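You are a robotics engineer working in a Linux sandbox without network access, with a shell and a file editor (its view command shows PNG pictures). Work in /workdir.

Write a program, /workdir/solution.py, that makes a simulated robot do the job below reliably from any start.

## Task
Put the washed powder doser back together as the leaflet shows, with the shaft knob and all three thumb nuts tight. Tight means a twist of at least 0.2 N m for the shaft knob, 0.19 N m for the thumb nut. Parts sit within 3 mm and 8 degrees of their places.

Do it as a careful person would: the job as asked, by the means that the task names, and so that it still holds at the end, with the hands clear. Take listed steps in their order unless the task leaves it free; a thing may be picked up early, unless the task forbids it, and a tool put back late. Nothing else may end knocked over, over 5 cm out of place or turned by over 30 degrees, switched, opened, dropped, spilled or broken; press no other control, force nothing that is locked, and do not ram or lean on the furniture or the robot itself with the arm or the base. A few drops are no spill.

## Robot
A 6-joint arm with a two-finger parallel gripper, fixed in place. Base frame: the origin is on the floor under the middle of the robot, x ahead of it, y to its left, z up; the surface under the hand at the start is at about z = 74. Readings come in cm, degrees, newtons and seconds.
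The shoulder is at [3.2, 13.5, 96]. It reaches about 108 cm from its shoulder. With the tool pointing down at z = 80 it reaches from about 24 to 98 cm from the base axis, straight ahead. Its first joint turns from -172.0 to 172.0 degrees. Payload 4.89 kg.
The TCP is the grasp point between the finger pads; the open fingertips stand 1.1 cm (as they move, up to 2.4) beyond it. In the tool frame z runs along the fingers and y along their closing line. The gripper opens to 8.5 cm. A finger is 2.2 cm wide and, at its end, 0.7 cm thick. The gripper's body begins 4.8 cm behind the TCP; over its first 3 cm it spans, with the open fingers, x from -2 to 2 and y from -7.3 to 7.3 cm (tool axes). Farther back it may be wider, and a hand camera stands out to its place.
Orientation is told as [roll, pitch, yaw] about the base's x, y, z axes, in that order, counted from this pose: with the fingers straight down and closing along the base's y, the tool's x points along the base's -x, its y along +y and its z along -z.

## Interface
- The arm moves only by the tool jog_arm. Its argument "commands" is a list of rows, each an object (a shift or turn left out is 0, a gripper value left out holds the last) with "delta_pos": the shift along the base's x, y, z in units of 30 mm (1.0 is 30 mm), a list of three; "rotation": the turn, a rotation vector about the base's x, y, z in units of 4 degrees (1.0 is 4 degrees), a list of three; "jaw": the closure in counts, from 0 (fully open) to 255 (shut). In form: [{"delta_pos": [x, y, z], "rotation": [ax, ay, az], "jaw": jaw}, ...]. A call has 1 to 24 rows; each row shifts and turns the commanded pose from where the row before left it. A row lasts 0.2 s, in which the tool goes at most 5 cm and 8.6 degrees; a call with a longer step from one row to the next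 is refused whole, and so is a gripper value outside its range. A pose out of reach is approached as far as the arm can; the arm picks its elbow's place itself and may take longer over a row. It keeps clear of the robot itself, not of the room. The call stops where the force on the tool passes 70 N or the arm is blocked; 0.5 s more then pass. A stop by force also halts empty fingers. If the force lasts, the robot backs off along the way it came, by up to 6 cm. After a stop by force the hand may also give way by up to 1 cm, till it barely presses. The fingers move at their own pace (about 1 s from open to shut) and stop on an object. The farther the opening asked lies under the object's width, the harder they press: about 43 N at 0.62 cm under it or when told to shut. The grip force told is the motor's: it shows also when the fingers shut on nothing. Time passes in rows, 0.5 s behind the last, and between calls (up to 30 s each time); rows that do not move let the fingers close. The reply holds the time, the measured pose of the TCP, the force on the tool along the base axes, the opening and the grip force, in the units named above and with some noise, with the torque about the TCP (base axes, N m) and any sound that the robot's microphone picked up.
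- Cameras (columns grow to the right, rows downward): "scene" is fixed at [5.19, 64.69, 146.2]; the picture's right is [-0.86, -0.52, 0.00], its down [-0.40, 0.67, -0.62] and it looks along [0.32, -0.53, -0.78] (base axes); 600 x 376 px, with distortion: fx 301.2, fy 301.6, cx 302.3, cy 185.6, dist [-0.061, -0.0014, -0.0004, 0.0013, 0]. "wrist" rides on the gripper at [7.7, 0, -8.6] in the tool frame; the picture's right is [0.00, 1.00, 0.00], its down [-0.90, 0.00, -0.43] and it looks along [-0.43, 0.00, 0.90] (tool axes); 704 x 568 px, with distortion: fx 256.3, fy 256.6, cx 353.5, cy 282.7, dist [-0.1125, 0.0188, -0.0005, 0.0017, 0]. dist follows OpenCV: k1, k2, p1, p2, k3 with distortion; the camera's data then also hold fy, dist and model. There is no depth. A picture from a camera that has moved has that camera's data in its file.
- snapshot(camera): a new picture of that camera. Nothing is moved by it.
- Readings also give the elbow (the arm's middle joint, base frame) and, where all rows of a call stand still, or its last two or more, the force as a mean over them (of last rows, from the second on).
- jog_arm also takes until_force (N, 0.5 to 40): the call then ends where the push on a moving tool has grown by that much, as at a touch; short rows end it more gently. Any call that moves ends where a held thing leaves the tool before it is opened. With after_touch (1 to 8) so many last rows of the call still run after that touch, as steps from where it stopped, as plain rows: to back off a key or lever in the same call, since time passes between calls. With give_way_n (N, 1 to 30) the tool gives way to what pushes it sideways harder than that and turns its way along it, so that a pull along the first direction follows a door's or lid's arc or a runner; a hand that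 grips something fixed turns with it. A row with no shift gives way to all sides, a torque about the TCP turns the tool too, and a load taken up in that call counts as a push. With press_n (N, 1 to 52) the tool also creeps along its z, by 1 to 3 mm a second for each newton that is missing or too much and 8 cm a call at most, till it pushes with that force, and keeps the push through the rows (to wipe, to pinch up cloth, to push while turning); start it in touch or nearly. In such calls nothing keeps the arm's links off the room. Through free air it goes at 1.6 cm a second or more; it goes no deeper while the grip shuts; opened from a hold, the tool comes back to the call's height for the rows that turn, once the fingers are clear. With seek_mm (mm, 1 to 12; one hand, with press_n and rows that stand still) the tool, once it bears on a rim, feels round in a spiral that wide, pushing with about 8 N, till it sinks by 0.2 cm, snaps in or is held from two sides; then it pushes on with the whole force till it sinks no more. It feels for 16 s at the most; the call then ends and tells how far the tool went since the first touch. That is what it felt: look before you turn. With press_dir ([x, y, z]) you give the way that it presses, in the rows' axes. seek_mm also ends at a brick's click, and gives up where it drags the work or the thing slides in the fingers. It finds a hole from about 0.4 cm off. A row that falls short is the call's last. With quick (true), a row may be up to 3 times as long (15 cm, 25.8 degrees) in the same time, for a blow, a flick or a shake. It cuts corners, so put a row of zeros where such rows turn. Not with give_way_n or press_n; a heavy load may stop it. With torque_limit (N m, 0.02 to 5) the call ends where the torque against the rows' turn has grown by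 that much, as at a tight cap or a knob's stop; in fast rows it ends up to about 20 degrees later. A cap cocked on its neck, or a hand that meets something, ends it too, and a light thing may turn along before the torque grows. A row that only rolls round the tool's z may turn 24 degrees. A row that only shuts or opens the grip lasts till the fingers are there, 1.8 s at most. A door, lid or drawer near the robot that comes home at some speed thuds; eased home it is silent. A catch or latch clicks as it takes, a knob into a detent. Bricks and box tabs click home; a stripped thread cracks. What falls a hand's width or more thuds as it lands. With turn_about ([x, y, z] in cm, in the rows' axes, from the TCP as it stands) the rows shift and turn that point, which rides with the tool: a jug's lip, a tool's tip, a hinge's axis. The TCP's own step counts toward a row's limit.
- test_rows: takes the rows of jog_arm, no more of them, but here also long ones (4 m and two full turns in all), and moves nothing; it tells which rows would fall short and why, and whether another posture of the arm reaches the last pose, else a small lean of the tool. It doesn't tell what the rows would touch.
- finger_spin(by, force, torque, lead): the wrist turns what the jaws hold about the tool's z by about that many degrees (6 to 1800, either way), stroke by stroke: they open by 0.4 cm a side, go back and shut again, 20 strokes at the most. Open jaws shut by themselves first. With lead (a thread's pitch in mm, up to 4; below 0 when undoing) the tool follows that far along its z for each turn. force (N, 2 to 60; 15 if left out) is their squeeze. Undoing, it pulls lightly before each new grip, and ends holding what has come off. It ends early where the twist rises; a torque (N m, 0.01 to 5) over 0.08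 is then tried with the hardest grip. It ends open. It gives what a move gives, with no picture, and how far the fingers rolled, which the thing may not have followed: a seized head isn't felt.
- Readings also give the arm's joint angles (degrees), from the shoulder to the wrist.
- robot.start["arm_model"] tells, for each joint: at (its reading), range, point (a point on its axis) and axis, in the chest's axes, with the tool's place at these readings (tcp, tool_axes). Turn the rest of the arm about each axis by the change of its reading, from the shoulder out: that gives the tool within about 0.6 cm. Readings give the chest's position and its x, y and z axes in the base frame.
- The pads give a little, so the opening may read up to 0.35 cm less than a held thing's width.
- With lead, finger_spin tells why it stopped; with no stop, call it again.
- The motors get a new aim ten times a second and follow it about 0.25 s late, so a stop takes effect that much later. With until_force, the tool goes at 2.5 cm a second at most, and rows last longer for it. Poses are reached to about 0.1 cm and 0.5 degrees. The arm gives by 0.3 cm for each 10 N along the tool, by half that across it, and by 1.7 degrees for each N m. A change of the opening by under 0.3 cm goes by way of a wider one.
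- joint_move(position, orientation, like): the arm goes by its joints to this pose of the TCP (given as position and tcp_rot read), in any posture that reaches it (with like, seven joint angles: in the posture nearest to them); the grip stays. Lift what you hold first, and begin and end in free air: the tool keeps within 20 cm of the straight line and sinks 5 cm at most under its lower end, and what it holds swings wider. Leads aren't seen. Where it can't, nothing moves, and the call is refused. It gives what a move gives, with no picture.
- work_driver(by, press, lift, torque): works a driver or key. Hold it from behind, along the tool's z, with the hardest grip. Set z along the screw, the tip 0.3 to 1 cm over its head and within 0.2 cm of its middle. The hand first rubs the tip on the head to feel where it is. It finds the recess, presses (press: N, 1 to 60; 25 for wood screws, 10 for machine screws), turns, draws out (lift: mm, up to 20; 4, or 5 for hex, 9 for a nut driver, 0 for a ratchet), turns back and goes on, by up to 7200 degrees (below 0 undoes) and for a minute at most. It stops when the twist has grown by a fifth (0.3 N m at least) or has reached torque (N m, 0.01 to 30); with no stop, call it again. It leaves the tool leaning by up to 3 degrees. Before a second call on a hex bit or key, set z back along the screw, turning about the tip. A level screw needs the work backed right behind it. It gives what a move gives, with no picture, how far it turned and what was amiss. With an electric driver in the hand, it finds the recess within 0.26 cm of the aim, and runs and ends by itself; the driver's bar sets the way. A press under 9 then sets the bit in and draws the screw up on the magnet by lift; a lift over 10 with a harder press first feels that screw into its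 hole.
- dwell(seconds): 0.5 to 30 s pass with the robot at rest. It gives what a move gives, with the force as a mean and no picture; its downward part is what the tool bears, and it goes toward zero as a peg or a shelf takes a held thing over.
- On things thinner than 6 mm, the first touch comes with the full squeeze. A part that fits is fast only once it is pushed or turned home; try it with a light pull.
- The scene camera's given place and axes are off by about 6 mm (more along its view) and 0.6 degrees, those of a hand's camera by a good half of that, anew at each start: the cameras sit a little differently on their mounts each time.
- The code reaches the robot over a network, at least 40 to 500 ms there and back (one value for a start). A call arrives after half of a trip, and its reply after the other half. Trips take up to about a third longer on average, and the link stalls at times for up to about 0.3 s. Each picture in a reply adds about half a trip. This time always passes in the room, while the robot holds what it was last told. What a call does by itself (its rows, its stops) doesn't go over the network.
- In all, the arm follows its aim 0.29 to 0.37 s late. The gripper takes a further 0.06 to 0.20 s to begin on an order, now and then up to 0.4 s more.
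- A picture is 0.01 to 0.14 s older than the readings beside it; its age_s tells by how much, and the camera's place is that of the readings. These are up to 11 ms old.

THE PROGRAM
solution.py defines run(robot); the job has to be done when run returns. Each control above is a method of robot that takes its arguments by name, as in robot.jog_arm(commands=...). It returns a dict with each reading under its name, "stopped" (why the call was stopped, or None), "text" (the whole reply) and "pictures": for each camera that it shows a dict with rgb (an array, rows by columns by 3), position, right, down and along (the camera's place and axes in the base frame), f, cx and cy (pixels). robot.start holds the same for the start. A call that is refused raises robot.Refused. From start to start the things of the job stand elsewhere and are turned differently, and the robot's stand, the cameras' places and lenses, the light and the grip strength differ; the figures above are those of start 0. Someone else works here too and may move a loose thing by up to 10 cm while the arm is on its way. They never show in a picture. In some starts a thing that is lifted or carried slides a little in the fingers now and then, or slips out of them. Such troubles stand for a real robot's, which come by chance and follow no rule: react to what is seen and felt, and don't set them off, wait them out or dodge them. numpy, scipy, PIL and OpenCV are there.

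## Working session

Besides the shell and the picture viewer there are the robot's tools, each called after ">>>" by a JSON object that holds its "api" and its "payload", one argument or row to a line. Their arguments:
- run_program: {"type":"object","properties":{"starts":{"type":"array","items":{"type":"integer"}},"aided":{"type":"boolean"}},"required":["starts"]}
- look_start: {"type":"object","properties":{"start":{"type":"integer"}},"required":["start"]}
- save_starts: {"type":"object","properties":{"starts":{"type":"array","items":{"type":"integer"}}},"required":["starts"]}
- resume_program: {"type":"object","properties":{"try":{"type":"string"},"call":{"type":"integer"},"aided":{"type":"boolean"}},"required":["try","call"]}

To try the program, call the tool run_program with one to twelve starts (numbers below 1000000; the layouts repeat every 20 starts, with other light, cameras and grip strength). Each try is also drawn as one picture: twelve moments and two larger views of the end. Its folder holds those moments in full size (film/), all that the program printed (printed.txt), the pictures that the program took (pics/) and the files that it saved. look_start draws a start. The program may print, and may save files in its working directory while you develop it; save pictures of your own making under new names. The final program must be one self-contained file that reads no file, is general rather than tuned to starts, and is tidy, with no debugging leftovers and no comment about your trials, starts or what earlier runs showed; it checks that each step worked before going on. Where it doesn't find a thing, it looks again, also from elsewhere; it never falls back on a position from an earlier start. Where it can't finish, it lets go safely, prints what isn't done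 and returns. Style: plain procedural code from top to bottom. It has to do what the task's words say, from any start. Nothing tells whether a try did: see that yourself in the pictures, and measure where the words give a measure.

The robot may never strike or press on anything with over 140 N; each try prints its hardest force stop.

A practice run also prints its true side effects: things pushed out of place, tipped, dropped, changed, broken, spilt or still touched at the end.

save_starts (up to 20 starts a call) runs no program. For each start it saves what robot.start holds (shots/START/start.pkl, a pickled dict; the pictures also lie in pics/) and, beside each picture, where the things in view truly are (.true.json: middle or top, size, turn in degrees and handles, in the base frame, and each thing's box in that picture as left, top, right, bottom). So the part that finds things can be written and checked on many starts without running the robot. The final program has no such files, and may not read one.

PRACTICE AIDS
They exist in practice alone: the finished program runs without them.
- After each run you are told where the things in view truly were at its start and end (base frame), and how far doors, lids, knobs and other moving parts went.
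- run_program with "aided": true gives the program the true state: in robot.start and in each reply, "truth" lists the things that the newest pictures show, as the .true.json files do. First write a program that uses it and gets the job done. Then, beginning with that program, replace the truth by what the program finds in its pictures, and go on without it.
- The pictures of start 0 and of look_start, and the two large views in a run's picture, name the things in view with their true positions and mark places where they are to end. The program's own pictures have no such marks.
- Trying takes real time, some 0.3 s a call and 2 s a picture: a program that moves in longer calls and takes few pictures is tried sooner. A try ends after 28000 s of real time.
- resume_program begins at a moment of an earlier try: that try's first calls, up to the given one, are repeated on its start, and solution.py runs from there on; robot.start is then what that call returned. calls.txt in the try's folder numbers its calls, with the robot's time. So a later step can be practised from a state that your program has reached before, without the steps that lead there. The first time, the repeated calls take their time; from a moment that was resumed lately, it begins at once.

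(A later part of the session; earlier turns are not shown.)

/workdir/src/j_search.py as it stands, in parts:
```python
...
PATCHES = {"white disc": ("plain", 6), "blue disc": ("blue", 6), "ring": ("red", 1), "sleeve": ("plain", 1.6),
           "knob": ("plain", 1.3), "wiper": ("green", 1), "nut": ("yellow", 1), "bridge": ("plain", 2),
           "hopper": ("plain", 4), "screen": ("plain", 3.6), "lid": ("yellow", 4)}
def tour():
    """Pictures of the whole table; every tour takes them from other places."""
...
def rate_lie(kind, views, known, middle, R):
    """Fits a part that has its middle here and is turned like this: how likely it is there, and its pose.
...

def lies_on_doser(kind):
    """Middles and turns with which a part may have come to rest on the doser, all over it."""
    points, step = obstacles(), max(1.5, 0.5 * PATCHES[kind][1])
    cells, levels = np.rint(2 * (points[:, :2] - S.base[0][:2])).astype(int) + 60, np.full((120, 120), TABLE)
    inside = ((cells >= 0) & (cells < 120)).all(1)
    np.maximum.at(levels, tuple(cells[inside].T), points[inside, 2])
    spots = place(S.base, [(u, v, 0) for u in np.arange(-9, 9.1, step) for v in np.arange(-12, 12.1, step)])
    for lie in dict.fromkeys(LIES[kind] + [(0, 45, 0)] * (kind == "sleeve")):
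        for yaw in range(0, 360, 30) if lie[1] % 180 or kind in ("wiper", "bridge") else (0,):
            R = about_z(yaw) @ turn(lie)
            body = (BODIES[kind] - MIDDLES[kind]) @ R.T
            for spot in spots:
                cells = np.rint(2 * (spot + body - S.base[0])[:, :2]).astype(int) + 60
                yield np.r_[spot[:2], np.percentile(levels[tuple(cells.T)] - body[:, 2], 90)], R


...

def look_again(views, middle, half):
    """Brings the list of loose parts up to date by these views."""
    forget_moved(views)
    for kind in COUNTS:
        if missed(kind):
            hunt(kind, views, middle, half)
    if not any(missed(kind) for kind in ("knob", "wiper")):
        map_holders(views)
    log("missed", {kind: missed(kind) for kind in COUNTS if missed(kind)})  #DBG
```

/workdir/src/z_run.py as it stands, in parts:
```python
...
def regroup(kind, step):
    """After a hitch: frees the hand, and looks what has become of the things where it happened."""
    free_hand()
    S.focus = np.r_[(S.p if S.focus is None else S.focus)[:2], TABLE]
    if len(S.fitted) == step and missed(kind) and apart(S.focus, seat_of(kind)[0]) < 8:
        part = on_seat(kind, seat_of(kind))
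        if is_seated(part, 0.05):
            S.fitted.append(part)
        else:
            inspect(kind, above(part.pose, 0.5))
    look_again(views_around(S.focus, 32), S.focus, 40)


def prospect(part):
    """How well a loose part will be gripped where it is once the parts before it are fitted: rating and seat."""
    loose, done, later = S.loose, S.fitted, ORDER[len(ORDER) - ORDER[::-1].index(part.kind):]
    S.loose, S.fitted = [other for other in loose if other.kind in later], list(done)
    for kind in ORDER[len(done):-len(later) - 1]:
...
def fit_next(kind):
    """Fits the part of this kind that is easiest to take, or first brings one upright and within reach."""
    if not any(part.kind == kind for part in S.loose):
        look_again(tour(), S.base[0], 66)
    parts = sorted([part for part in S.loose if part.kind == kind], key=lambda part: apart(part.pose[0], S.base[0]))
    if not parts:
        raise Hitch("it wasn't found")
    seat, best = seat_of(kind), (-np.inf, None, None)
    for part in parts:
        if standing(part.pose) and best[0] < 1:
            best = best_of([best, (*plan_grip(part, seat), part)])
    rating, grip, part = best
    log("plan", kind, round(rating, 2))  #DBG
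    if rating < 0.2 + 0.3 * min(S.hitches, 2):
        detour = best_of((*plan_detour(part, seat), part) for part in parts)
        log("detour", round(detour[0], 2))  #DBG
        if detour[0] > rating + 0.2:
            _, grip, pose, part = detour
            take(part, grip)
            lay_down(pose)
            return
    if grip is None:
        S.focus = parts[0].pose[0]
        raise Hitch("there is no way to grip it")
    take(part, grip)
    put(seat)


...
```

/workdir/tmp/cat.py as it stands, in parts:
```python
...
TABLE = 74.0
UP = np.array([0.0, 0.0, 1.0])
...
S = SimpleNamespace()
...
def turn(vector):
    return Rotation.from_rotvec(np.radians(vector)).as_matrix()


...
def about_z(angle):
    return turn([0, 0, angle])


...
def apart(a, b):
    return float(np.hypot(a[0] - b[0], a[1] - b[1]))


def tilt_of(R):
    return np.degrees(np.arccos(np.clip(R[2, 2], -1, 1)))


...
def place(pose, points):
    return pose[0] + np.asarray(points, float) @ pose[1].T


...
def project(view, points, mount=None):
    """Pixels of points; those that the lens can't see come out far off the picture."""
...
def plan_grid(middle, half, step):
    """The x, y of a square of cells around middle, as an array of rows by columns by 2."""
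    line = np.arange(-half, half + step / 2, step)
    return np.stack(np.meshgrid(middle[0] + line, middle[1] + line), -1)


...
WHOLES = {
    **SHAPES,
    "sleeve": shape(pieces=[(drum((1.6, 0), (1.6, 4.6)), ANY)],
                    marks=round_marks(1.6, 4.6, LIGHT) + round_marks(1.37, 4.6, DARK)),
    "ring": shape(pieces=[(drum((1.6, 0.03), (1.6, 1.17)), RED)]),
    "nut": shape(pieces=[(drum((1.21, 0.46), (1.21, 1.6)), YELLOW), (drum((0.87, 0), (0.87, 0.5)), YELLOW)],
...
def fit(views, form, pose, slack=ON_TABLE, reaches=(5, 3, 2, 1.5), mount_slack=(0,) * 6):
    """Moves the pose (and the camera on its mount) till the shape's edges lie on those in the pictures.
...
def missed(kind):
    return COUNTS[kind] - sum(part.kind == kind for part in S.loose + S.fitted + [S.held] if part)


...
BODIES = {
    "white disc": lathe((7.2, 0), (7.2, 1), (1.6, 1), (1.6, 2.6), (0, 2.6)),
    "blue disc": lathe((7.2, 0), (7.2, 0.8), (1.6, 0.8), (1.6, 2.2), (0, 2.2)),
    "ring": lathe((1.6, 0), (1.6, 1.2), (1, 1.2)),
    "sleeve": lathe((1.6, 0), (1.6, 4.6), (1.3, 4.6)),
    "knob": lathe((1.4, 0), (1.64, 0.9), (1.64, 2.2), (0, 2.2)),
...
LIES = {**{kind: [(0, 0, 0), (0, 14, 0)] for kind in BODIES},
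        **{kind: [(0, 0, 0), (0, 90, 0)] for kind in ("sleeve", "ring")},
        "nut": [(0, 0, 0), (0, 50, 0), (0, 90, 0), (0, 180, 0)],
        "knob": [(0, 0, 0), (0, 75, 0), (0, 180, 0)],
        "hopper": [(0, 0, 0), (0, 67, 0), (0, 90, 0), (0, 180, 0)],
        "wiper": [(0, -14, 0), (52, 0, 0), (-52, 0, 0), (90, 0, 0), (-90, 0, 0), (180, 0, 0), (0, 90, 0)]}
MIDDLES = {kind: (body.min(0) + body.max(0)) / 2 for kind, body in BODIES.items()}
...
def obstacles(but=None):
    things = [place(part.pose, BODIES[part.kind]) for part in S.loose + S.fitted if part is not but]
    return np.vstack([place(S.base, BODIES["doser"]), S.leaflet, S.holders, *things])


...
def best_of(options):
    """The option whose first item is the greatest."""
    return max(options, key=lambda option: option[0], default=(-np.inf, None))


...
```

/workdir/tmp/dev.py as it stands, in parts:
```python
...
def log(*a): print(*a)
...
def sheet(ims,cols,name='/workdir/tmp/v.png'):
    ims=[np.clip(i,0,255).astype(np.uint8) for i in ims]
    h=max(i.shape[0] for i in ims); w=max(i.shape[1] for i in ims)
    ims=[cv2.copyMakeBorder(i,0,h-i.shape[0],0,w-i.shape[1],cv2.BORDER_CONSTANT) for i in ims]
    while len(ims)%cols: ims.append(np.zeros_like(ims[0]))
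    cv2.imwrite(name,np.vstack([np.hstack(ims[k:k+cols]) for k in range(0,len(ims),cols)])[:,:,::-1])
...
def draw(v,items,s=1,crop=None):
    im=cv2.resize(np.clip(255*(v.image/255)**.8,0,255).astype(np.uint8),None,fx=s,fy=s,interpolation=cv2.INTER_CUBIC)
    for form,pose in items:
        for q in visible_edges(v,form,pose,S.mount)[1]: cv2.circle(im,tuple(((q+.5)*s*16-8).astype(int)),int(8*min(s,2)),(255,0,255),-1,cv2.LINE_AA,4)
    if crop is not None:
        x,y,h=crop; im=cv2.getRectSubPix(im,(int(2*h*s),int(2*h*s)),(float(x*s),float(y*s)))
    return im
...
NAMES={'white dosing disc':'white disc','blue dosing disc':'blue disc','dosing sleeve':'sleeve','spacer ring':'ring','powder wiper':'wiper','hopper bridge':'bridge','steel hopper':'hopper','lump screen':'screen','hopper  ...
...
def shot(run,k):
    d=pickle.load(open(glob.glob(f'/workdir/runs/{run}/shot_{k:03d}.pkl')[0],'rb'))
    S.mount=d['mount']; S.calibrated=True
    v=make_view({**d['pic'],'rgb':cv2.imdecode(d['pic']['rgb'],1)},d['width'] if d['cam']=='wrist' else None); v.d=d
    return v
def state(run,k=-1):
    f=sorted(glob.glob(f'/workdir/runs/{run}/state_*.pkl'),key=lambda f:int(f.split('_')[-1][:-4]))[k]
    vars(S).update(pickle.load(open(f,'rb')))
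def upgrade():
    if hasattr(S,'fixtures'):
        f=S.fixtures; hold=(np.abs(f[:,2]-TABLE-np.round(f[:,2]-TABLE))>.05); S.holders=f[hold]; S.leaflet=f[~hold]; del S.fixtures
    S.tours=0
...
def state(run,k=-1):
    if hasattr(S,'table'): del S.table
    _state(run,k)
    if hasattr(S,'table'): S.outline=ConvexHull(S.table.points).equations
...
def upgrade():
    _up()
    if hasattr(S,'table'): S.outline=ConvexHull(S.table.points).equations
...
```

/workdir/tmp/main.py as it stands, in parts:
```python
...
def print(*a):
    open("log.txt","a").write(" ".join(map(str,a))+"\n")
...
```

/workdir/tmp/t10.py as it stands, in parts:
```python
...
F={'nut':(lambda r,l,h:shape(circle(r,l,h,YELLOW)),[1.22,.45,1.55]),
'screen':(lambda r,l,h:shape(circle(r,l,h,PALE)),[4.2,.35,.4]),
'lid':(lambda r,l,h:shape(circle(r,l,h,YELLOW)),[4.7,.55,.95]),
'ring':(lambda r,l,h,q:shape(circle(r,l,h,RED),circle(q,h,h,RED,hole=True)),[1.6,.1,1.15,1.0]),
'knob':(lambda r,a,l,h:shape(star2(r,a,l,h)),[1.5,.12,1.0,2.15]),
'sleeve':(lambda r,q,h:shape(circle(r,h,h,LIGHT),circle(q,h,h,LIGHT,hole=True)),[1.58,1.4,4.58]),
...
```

View /workdir/tmp/v.png

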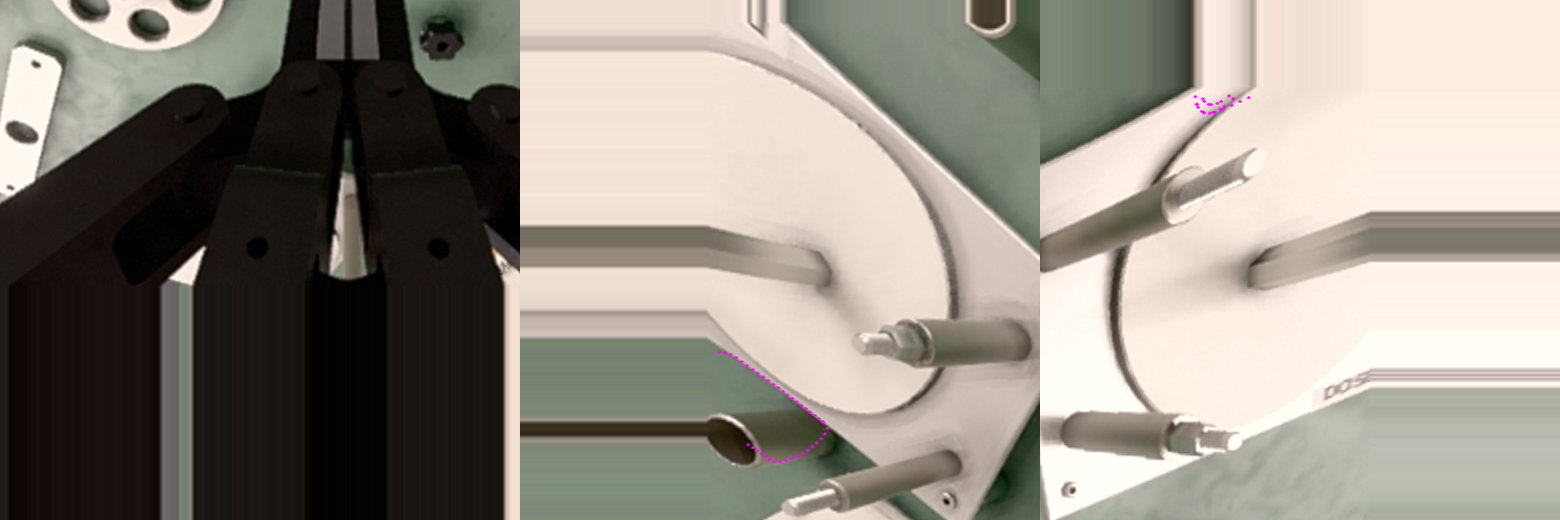

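```bash
cd /workdir; python3 - <<'EOF'
def sub(f,a,b,n=1):
    s=open(f).read(); assert s.count(a)==n,(f,a,s.count(a)); open(f,'w').write(s.replace(a,b))
s=open('src/j_search.py').read()
i=s.index('def lies_on_doser'); j=s.index('def look_again')
s=s[:i]+'''def lies_on_things(kind, middle):
    """Middles and turns with which a part may have come to rest on the known things around this point."""
    def cells(points):
        return tuple(np.clip(np.rint(2 * (points[:, :2] - middle[:2])).astype(int) + 60, 0, 120).T)

    points, levels = obstacles(), np.full((121, 121), TABLE)
    np.maximum.at(levels, cells(points), points[:, 2])
    spots = plan_grid(middle, 13.5, max(1.5, 0.5 * PATCHES[kind][1])).reshape(-1, 2)
    covered = cKDTree(points[points[:, 2] < TABLE + 6, :2]).query(spots)[0] < 0.6
    for lie in LIES[kind] + [(0, 45, 0)] * (kind == "sleeve"):
        for yaw in range(0, 360, 36) if lie[1] % 180 or kind in ("wiper", "bridge") else (0,):
            R = about_z(yaw) @ turn(lie)
            body = (BODIES[kind] - MIDDLES[kind]) @ R.T
            for spot in spots[covered]:
                yield np.r_[spot, np.percentile(levels[cells(spot + body[:, :2])] - body[:, 2], 90)], R


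def comb(kind, middle):
    """Looks for a part by its outline alone, on the things around this point where its colour doesn't stand out."""
    guesses, known = list(lies_on_things(kind, middle)), cKDTree(obstacles())
    views = views_around(middle + 4 * UP, 24) if guesses else []
    rough = [fit(views, WHOLES[kind], (at - R @ MIDDLES[kind], R), (1, 1, 1, 20, 20, 20), (9, 4)) for at, R in guesses]
    options = [rate_lie(kind, views, known, place(pose, MIDDLES[kind]), pose[1])
               for pose, _, _, _ in sorted(rough, key=lambda result: -result[2] * min(result[3], 100))[:300]]
    for _ in range(3):
        support, pose = best_of(options)
        log("comb", kind, round(support, 2), pose and place(pose, MIDDLES[kind]).round(1), pose and round(tilt_of(pose[1])))  #DBG
        if support < 0.4 or inspect(kind, pose):
            break
        options = [option for option in options if apart(*(place(p, MIDDLES[kind]) for p in (option[1], pose))) > 2]


'''+s[j:]
open('src/j_search.py','w').write(s)
sub('src/z_run.py','''    look_again(views_around(S.focus, 32), S.focus, 40)
''','''    look_again(views_around(S.focus, 32), S.focus, 40)
    if missed(kind):
        look_again(tour(), S.base[0], 66)
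    for middle in [S.base[0]] + [S.focus] * (apart(S.focus, S.base[0]) > 10):
        if missed(kind):
            comb(kind, middle)
''')
sub('src/z_run.py','''    if not any(part.kind == kind for part in S.loose):
        look_again(tour(), S.base[0], 66)
''','')
EOF
cat > tmp/t53.py <<'EOF'
exec(open('/workdir/tmp/dev.py').read())
r,kind=sys.argv[1:3]; ks=list(map(int,sys.argv[3:6])); state(r); upgrade()
V=[shot(r,k) for k in ks]; d=V[-1].d; mid=np.array([*map(float,sys.argv[6:8]),TABLE]) if len(sys.argv)>6 else S.base[0]
S.loose=[SimpleNamespace(kind=k,pose=p) for k,p in d['loose']]; S.fitted=[SimpleNamespace(kind=k,pose=p) for k,p in d['fitted']]
print(len(S.fitted),[t['centre'] for v in V[-1:] for t in v.d['truth'] if NAMES.get(t['name'])==kind and apart(t['centre'],mid)<14])
views_around=lambda *a:V; F=[]
def inspect(k,p): F.append(p)
t0=time.time(); comb(kind,mid); print(time.time()-t0)
sheet([draw(v,[(WHOLES[kind],p) for p in F[:1]],2,(*project(v,(mid+4*UP)[None])[0],130)) for v in V],3)
EOF
python3 tmp/t53.py 015_start1 sleeve 99 100 101 66.8 0.9; cat tmp/x_drop.py
```

```text
0 [[66.9, 0.9, 76.3], [67.7, 13.8, 76.3]]
comb sleeve 0.68 [66.8  0.9 76.3] 64
comb sleeve 0.46 [66.1 -3.6 76.6] 23
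comb sleeve 0.43 [63.3  3.5 76.7] 17
74.18698239326477
NAMES={'white dosing disc':'white disc','blue dosing disc':'blue disc','dosing sleeve':'sleeve','spacer ring':'ring','powder wiper':'wiper','hopper bridge':'bridge','steel hopper':'hopper','lump screen':'screen','hopper lid':'lid','shaft knob':'knob','thumb nut':'nut'}
def begin(robot):
    S.robot, S.mount, S.calibrated, S.focus, S.tours = robot, np.zeros(6), False, None, 0
    S.loose, S.fitted, S.held, S.leaflet, S.holders = [], [], None, np.empty((0, 3)), np.empty((0, 3))
    S.hitches, S.dice = 0, np.random.default_rng(0)
    S.pivot = np.add(robot.start["arm_model"]["point"][0], robot.start["chest position"])
    note(robot.start); aim_anew(); survey(robot.start); checkpoint()
    return np.random.default_rng(int(abs(S.base[0][0] * 1000)))
def toss(kind, rng, near=22):
    parts = [p for p in S.loose if p.kind == kind and standing(p.pose) and not hasattr(p, "tossed")]
    if not parts: return None
    part = parts[rng.integers(len(parts))]
    rating, grip = best_of(ranked(part, upright_grips(kind, LEANS), obstacles(part)))
    if rating < 0.2: return None
    take(part, grip)
    z = TABLE + 14.7 + hang(S.R) + (8 if kind in ("screen", "lid") else 0)
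    move((np.r_[S.aim[0][:2], z], S.aim[1]), step=2.5)
    rows = rows_between(S.aim, (np.r_[S.base[0][:2], z], about_z(rng.uniform(-60, 60)) @ tool_axes(heading(S.base[0] - S.pivot))), 2.5)
    k = int(rng.integers(0, max(1, min(3, int((apart(S.p, S.base[0]) - near) / 2.5)))))
    rows = rows[:k + 3]
    rows[k] = {**rows[k], "jaw": jaw_row(S.width + 1.5)["jaw"]}
    jog(rows + [row()] * 5)
    S.held = None; S.focus = np.r_[S.p[:2], TABLE]
    log("TOSSED", kind, S.p.round(1))
    return part
def truth_near(kind, p):
    c = [t for t in TRUTH if NAMES.get(t["name"]) == kind]
    t = min(c, key=lambda t: apart(t["centre"], p)) if c else None
    return t and {k: t[k] for k in t if k in ("centre", "size", "tilt", "turn", "rpy", "turn_deg")}
def right(kind, before):
    """Stands the tossed part up again."""
    troubled, hitches = True, 0
    for _ in range(9):
        try:
            if troubled: regroup(kind, 99)
            troubled = False
            new = [p for p in S.loose if p.kind == kind and not any(p is q for q in before)]
            if not new:
                look_again(tour(), S.base[0], 66)
                new = [p for p in S.loose if p.kind == kind and not any(p is q for q in before)]
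            if not new: log("RESULT", kind, "lost"); return
            part = new[0]
            log("NOW", kind, middle_of(part).round(2), "tilt", round(tilt_of(part.pose[1])), truth_near(kind, middle_of(part)))
            if standing(part.pose):
                log("RESULT", kind, "standing", hitches); return
            checkpoint()
            rating, grip, pose = plan_detour(part, None)
            log("detour", round(rating, 2))
            if grip is None: log("RESULT", kind, "no grip"); return
            take(part, grip); lay_down(pose)
        except (Hitch, S.robot.Refused) as hitch:
            log("HITCH", kind, hitch, S.p.round(1), S.width); hitches += 1; troubled = True
    log("RESULT", kind, "gave up")
def main(robot):
    rng = begin(robot)
    for kind in KINDS:
        try:
            before = list(S.loose)
            if toss(kind, rng) is None: continue
        except (Hitch, S.robot.Refused) as hitch:
            log("HITCH in toss", kind, hitch)
        right(kind, before)
    stand_clear()
MAIN[0] = main
```

View /workdir/tmp/v.png

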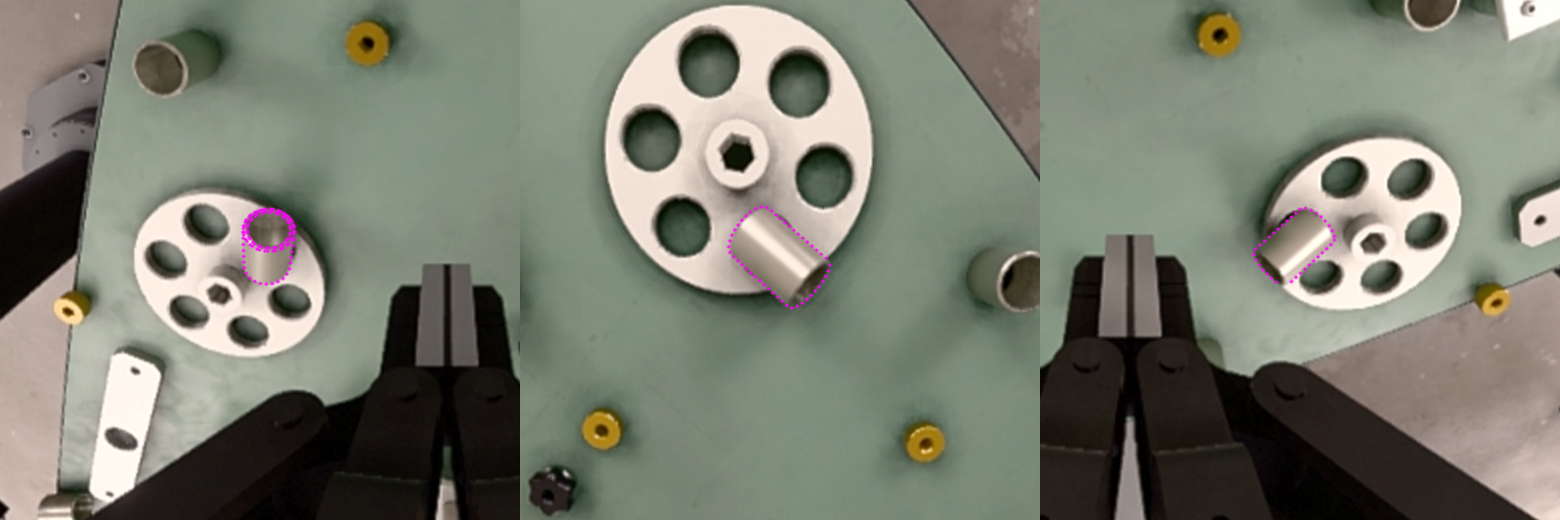

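```bash
cd /workdir && cat build.sh && wc -l src/*.py && ls runs | tail -20 && cat tmp/dbg.py
```

```text
#!/bin/bash
# usage: build.sh [extra.py] | build.sh final
cd /workdir
if [ "$1" = final ]; then cat src/*.py | grep -v '#DBG$' > solution.py
else cat src/*.py tmp/dbg.py $1 > solution.py
fi
python3 -m py_compile solution.py
   92 src/a_core.py
  152 src/b_pic.py
  227 src/c_fit.py
  213 src/d_find.py
  155 src/e_move.py
  277 src/f_plan.py
   43 src/g_seat.py
  124 src/g_turn.py
  152 src/h_hand.py
  175 src/j_search.py
  216 src/k_fit.py
  173 src/z_run.py
 1999 total
014_start1
014_start13
014_start4
014_start7
015_start1
015_start10
015_start16
015_start5
016_start12
016_start17
016_start18
016_start2
016_start7
016_start8
017_start0
017_start18
017_start3
017_start6
017_start7
017_start9


# ---- development hooks
import pickle, base64, traceback, os
np.set_printoptions(suppress=True, linewidth=200)
CALLS = [0]; SHOTS = []; LAST = [""]; TRUTH = []
def log(*a):
    LAST[0] = " ".join(map(str, a))
    with open("log.txt", "a") as f: f.write(f"[{CALLS[0]} t{S.reply['time_s']:.0f} p{len(SHOTS)}] " + LAST[0].replace("\n", " | ") + "\n")
def state():
    return {k: v for k, v in vars(S).items() if k not in ("robot", "reply", "p", "R", "width", "force", "joints")}
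def checkpoint():
    pickle.dump(state(), open(f"state_{CALLS[0]}.pkl", "wb")); log("CHECKPOINT", len(S.fitted))
class Spy:
    def __init__(self, robot): self.r = robot; self.start = robot.start; self.Refused = robot.Refused
    def __getattr__(self, name):
        def call(**kw):
            reply = getattr(self.r, name)(**kw); CALLS[0] += 1
            if reply.get('truth'): TRUTH[:] = reply['truth']
            if name == "snapshot":
                for cam, pic in reply["pictures"].items():
                    SHOTS.append(dict(cam=cam, pic={**pic, "rgb": cv2.imencode(".png", pic["rgb"])[1]}, width=S.width, call=CALLS[0], truth=reply.get("truth"),
                        held=getattr(S.held, "kind", None), grip=getattr(getattr(S, "grip", None), "pose", None), loose=[(q.kind, q.pose) for q in S.loose], fitted=[(q.kind, q.pose) for q in S.fitted], mount=S.mount, p=S.p, R=S.R))
                    pickle.dump(SHOTS[-1], open(f"shot_{len(SHOTS):03d}.pkl", "wb")); SHOTS[-1] = None
            with open("trace.txt", "a") as f:
                f.write(f"{CALLS[0]} {name} {len(kw.get('commands', []))} { {k: v for k, v in kw.items() if k != 'commands'} } " + reply["text"].replace("\n", " | ") + "\n")
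            return reply
        return call
MAIN = [run]
def run(robot):
    try: MAIN[0](Spy(robot))
    except Exception:
        log("EXC", traceback.format_exc()); print(traceback.format_exc()[-400:])
```

```bash
cd /workdir && cat src/a_core.py src/b_pic.py
```

```text
"""Assembles the powder doser in the order of its leaflet.

Lengths are in cm, angles in degrees, forces in N. A pose is a pair (place, rotation matrix).
The doser's frame has its origin on the table under the shaft, x away from the label, y to the left.
"""
from itertools import product
from types import SimpleNamespace

import cv2
import numpy as np
from scipy.spatial import ConvexHull, cKDTree
from scipy.spatial.transform import Rotation

TABLE = 74.0
UP = np.array([0.0, 0.0, 1.0])
FINGERS_DOWN = np.diag([-1.0, 1.0, -1.0])
CAMERA_IN_TOOL = np.array([7.68, 0.0, -8.58])
CAMERA_SLANT = 25.5
FULL_OPENING = 8.53
SPARE = 0.9

S = SimpleNamespace()


class Hitch(Exception):
    """A step didn't go as planned."""


# ---------------------------------------------------------------- geometry

def turn(vector):
    return Rotation.from_rotvec(np.radians(vector)).as_matrix()


def turn_vector(R):
    return np.degrees(Rotation.from_matrix(R).as_rotvec())


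def about_z(angle):
    return turn([0, 0, angle])


def heading(vector):
    return np.degrees(np.arctan2(vector[1], vector[0]))


def wrap(angle, period=360):
    return (angle + period / 2) % period - period / 2


def unit(vectors):
    return vectors / np.maximum(np.linalg.norm(vectors, axis=-1, keepdims=True), 1e-9)


def apart(a, b):
    return float(np.hypot(a[0] - b[0], a[1] - b[1]))


def tilt_of(R):
    return np.degrees(np.arccos(np.clip(R[2, 2], -1, 1)))


def compose(a, b):
    return a[0] + a[1] @ b[0], a[1] @ b[1]


def invert(a):
    return -a[1].T @ a[0], a[1].T


def place(pose, points):
    return pose[0] + np.asarray(points, float) @ pose[1].T


def level_pose(x, y, z, yaw=0.0):
    return np.array([x, y, z], float), about_z(yaw)


def tool_axes(yaw, lean=0.0):
    """The tool with its camera behind it as seen along yaw, the fingers leaning ahead by lean."""
    return about_z(yaw) @ turn([0, -lean, 0]) @ FINGERS_DOWN


def tip_depth(width):
    """How far the fingertips stand beyond the TCP at this opening."""
    return 2.4 + 5.715 * (np.sqrt(1 - (width / 11.43 - 0.105) ** 2) - 0.9945)


def box_corners(x, y, z):
    return np.array([[a, b, c] for a in x for b in y for c in z], float)


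# ---------------------------------------------------------------- pictures

def make_view(picture, width=None):
    """A picture with what is needed to measure in it; width is the opening, for the wrist camera."""
    view = SimpleNamespace(
        image=np.array(picture["rgb"][:480], np.uint8), width=width, on_wrist=width is not None, maps={},
        origin=np.array(picture["position"], float),
        axes=Rotation.from_matrix(np.c_[picture["right"], picture["down"], picture["along"]]).as_matrix(),
        focal=np.array([picture["f"], picture.get("fy", picture["f"])]),
        centre=np.array([picture["cx"], picture["cy"]]),
        dist=np.array(picture.get("dist", [0] * 5), float))
    if view.on_wrist:
        R = view.axes @ (turn([0, -CAMERA_SLANT, 0]) @ about_z(90)).T
        view.tool = view.origin - R @ CAMERA_IN_TOOL, R
    view.free = free_of_gripper(view)
    view.colour = balanced(view)
    return view


def camera_pose(view, mount=None):
    if not view.on_wrist:
        return view.origin, view.axes
    mount = S.mount if mount is None else mount
    return view.origin + view.axes @ mount[:3], view.axes @ turn(mount[3:])


def project(view, points, mount=None):
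    """Pixels of points; those that the lens can't see come out far off the picture."""
    origin, axes = camera_pose(view, mount)
    q = (points - origin) @ axes
    depth = np.maximum(q[..., 2], 1e-3)
    x, y = q[..., 0] / depth, q[..., 1] / depth
    k1, k2, p1, p2, k3 = view.dist
    r2 = np.minimum(x * x + y * y, 5.0)
    gain = 1 + r2 * (k1 + r2 * (k2 + r2 * k3))
    u = x * gain + 2 * p1 * x * y + p2 * (r2 + 2 * x * x)
    v = y * gain + 2 * p2 * x * y + p1 * (r2 + 2 * y * y)
    return np.clip(np.stack([u, v], -1) * view.focal + view.centre, -5000, 5000)


def on_plane(view, pixels, z):
    """Where the rays through these pixels meet the level z."""
    K = np.array([[view.focal[0], 0, view.centre[0]], [0, view.focal[1], view.centre[1]], [0, 0, 1]])
    flat = cv2.undistortPointsIter(np.array(pixels, float).reshape(-1, 1, 2), K, view.dist, None, None,
                                   (cv2.TERM_CRITERIA_COUNT, 25, 0)).reshape(-1, 2)
    origin, axes = camera_pose(view)
    rays = np.c_[flat, np.ones(len(flat))] @ axes.T
    return origin + rays * ((z - origin[2]) / np.minimum(rays[:, 2:], -1e-3))


def sample(image, pixels, how=cv2.INTER_LINEAR):
    grid = pixels.reshape(-1, 1, 2) if pixels.ndim == 2 else pixels
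    values = cv2.remap(image, grid.astype(np.float32), None, how)
    return values.reshape(pixels.shape[:-1] + image.shape[2:]).astype(np.float32)


def sees(view, pixels):
    return sample(view.free, pixels) > 252 if len(pixels) else np.zeros(0, bool)


def free_of_gripper(view):
    """255 where the picture shows the room, 0 where it shows the gripper."""
    free = np.full(view.image.shape[:2], 255, np.uint8)
    if view.on_wrist:
        half, tip = view.width / 2, tip_depth(view.width)
        pad = box_corners((-1.1, 1.1), (half - 0.05, half + 0.8), (tip - 4, tip))
        back = box_corners((-1.35, 1.35), (half + 0.4, half + 1.5), (tip - 4, tip - 1.3))
        link = np.r_[box_corners((-2, 2), (half, half + 3.1), (tip - 5.6, tip - 3.7)),
                     box_corners((-2, 2), (0.6, 7.0), (-8.0, -7.0))]
        palm = box_corners((-3.1, 3.1), (0, 4), (-8.0, -6.2))
        for corners in (pad, back, link, palm):
            for side in (1, -1):
                pixels = project(view, place(view.tool, corners * [1, side, 1]))
                cv2.fillConvexPoly(free, cv2.convexHull(pixels.astype(np.int32)), 0)
    free[[0, -1]] = free[:, [0, -1]] = 0
    margin = 7 if S.calibrated or not view.on_wrist else 27
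    return cv2.erode(free, np.ones((margin, margin), np.uint8))


def greenness(colour):
    return (colour[..., 1] - (colour[..., 0] + colour[..., 2]) / 2) / (colour.sum(-1) + 30)


def balanced(view):
    """The picture scaled so that the green table has its usual colour."""
    smooth = cv2.GaussianBlur(view.image.astype(np.float32), (0, 0), 0.7)
    some = smooth[::4, ::4][view.free[::4, ::4] > 0]
    green = greenness(some)
    table = some[(green > 0.035) & (green < 0.16) & (some[:, 1] > 35)]
    gain = np.array([92, 120, 96]) / np.median(table, 0) if len(table) > 200 else 1
    return np.clip(smooth * np.float32(gain) + 0.5, 0, 255).astype(np.uint8)


def plan_grid(middle, half, step):
    """The x, y of a square of cells around middle, as an array of rows by columns by 2."""
    line = np.arange(-half, half + step / 2, step)
    return np.stack(np.meshgrid(middle[0] + line, middle[1] + line), -1)


def plan_view(view, grid, z):
    """The picture laid onto the level z: its colours, and where it shows that level."""
    pixels = project(view, np.dstack([grid, np.full(grid.shape[:2], z)]))
    return sample(view.colour, pixels), sees(view, pixels)


def ramp(values, low, high):
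    return np.clip((values - low) / (high - low), 0, 1).astype(np.float32)


def spread(image, kernel):
    return cv2.filter2D(image.astype(np.float32), -1, kernel.astype(np.float32), borderType=cv2.BORDER_CONSTANT)


def mean_under(values, seen, kernel):
    """The mean of the seen values under a stencil, and the share of the stencil that was seen."""
    share = spread(seen, kernel / kernel.sum())
    return spread(values * seen, kernel / kernel.sum()) / np.maximum(share, 0.05), share


def table_colour(colour):
    green = greenness(colour)
    return (ramp(green, 0.025, 0.05) * ramp(green, 0.2, 0.15) * ramp(colour[..., 1], 20, 40)
            * (colour[..., 1] > 1.05 * colour[..., 0]))


def pale_colour(colour):
    return ramp(greenness(colour), 0.05, 0.025) * ramp(colour.min(-1), 70, 100)


def spot_doser(view, middle, half):
    """The best match for the doser's pale plate on the green table: its score and rough pose."""
    step = 0.5
    grid = plan_grid(middle, half, step)
    colour, seen = plan_view(view, grid, TABLE + 4)
    pale, table, light = pale_colour(colour), table_colour(colour), np.log(colour.sum(-1) + 30)
    stencil = plan_grid((0, 0), 19, step)
    radius = np.linalg.norm(stencil, axis=-1)
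    inner, _ = mean_under(light, seen, (radius > 5) & (radius < 7))
    outer, _ = mean_under(light, seen, (radius > 7.6) & (radius < 8.5))
    best = 0, None
    for yaw in range(0, 180, 5):
        u, v = np.moveaxis(np.abs(stencil @ about_z(yaw)[:2, :2]), -1, 0)
        outside = np.maximum(u - 8.5, v - 12.5)
        plate, share = mean_under(pale, seen, outside < -0.3)
        border, _ = mean_under(table, seen, (outside > 0.3) & (outside < 2.5))
        score = plate ** 2 * border * ramp(share, 0.3, 0.9) * (0.5 + 0.5 * ramp(inner - outer, 0, 0.15))
        cell = np.unravel_index(score.argmax(), score.shape)
        if score[cell] > best[0]:
            best = float(score[cell]), level_pose(*grid[cell], TABLE, yaw)
    return best
```

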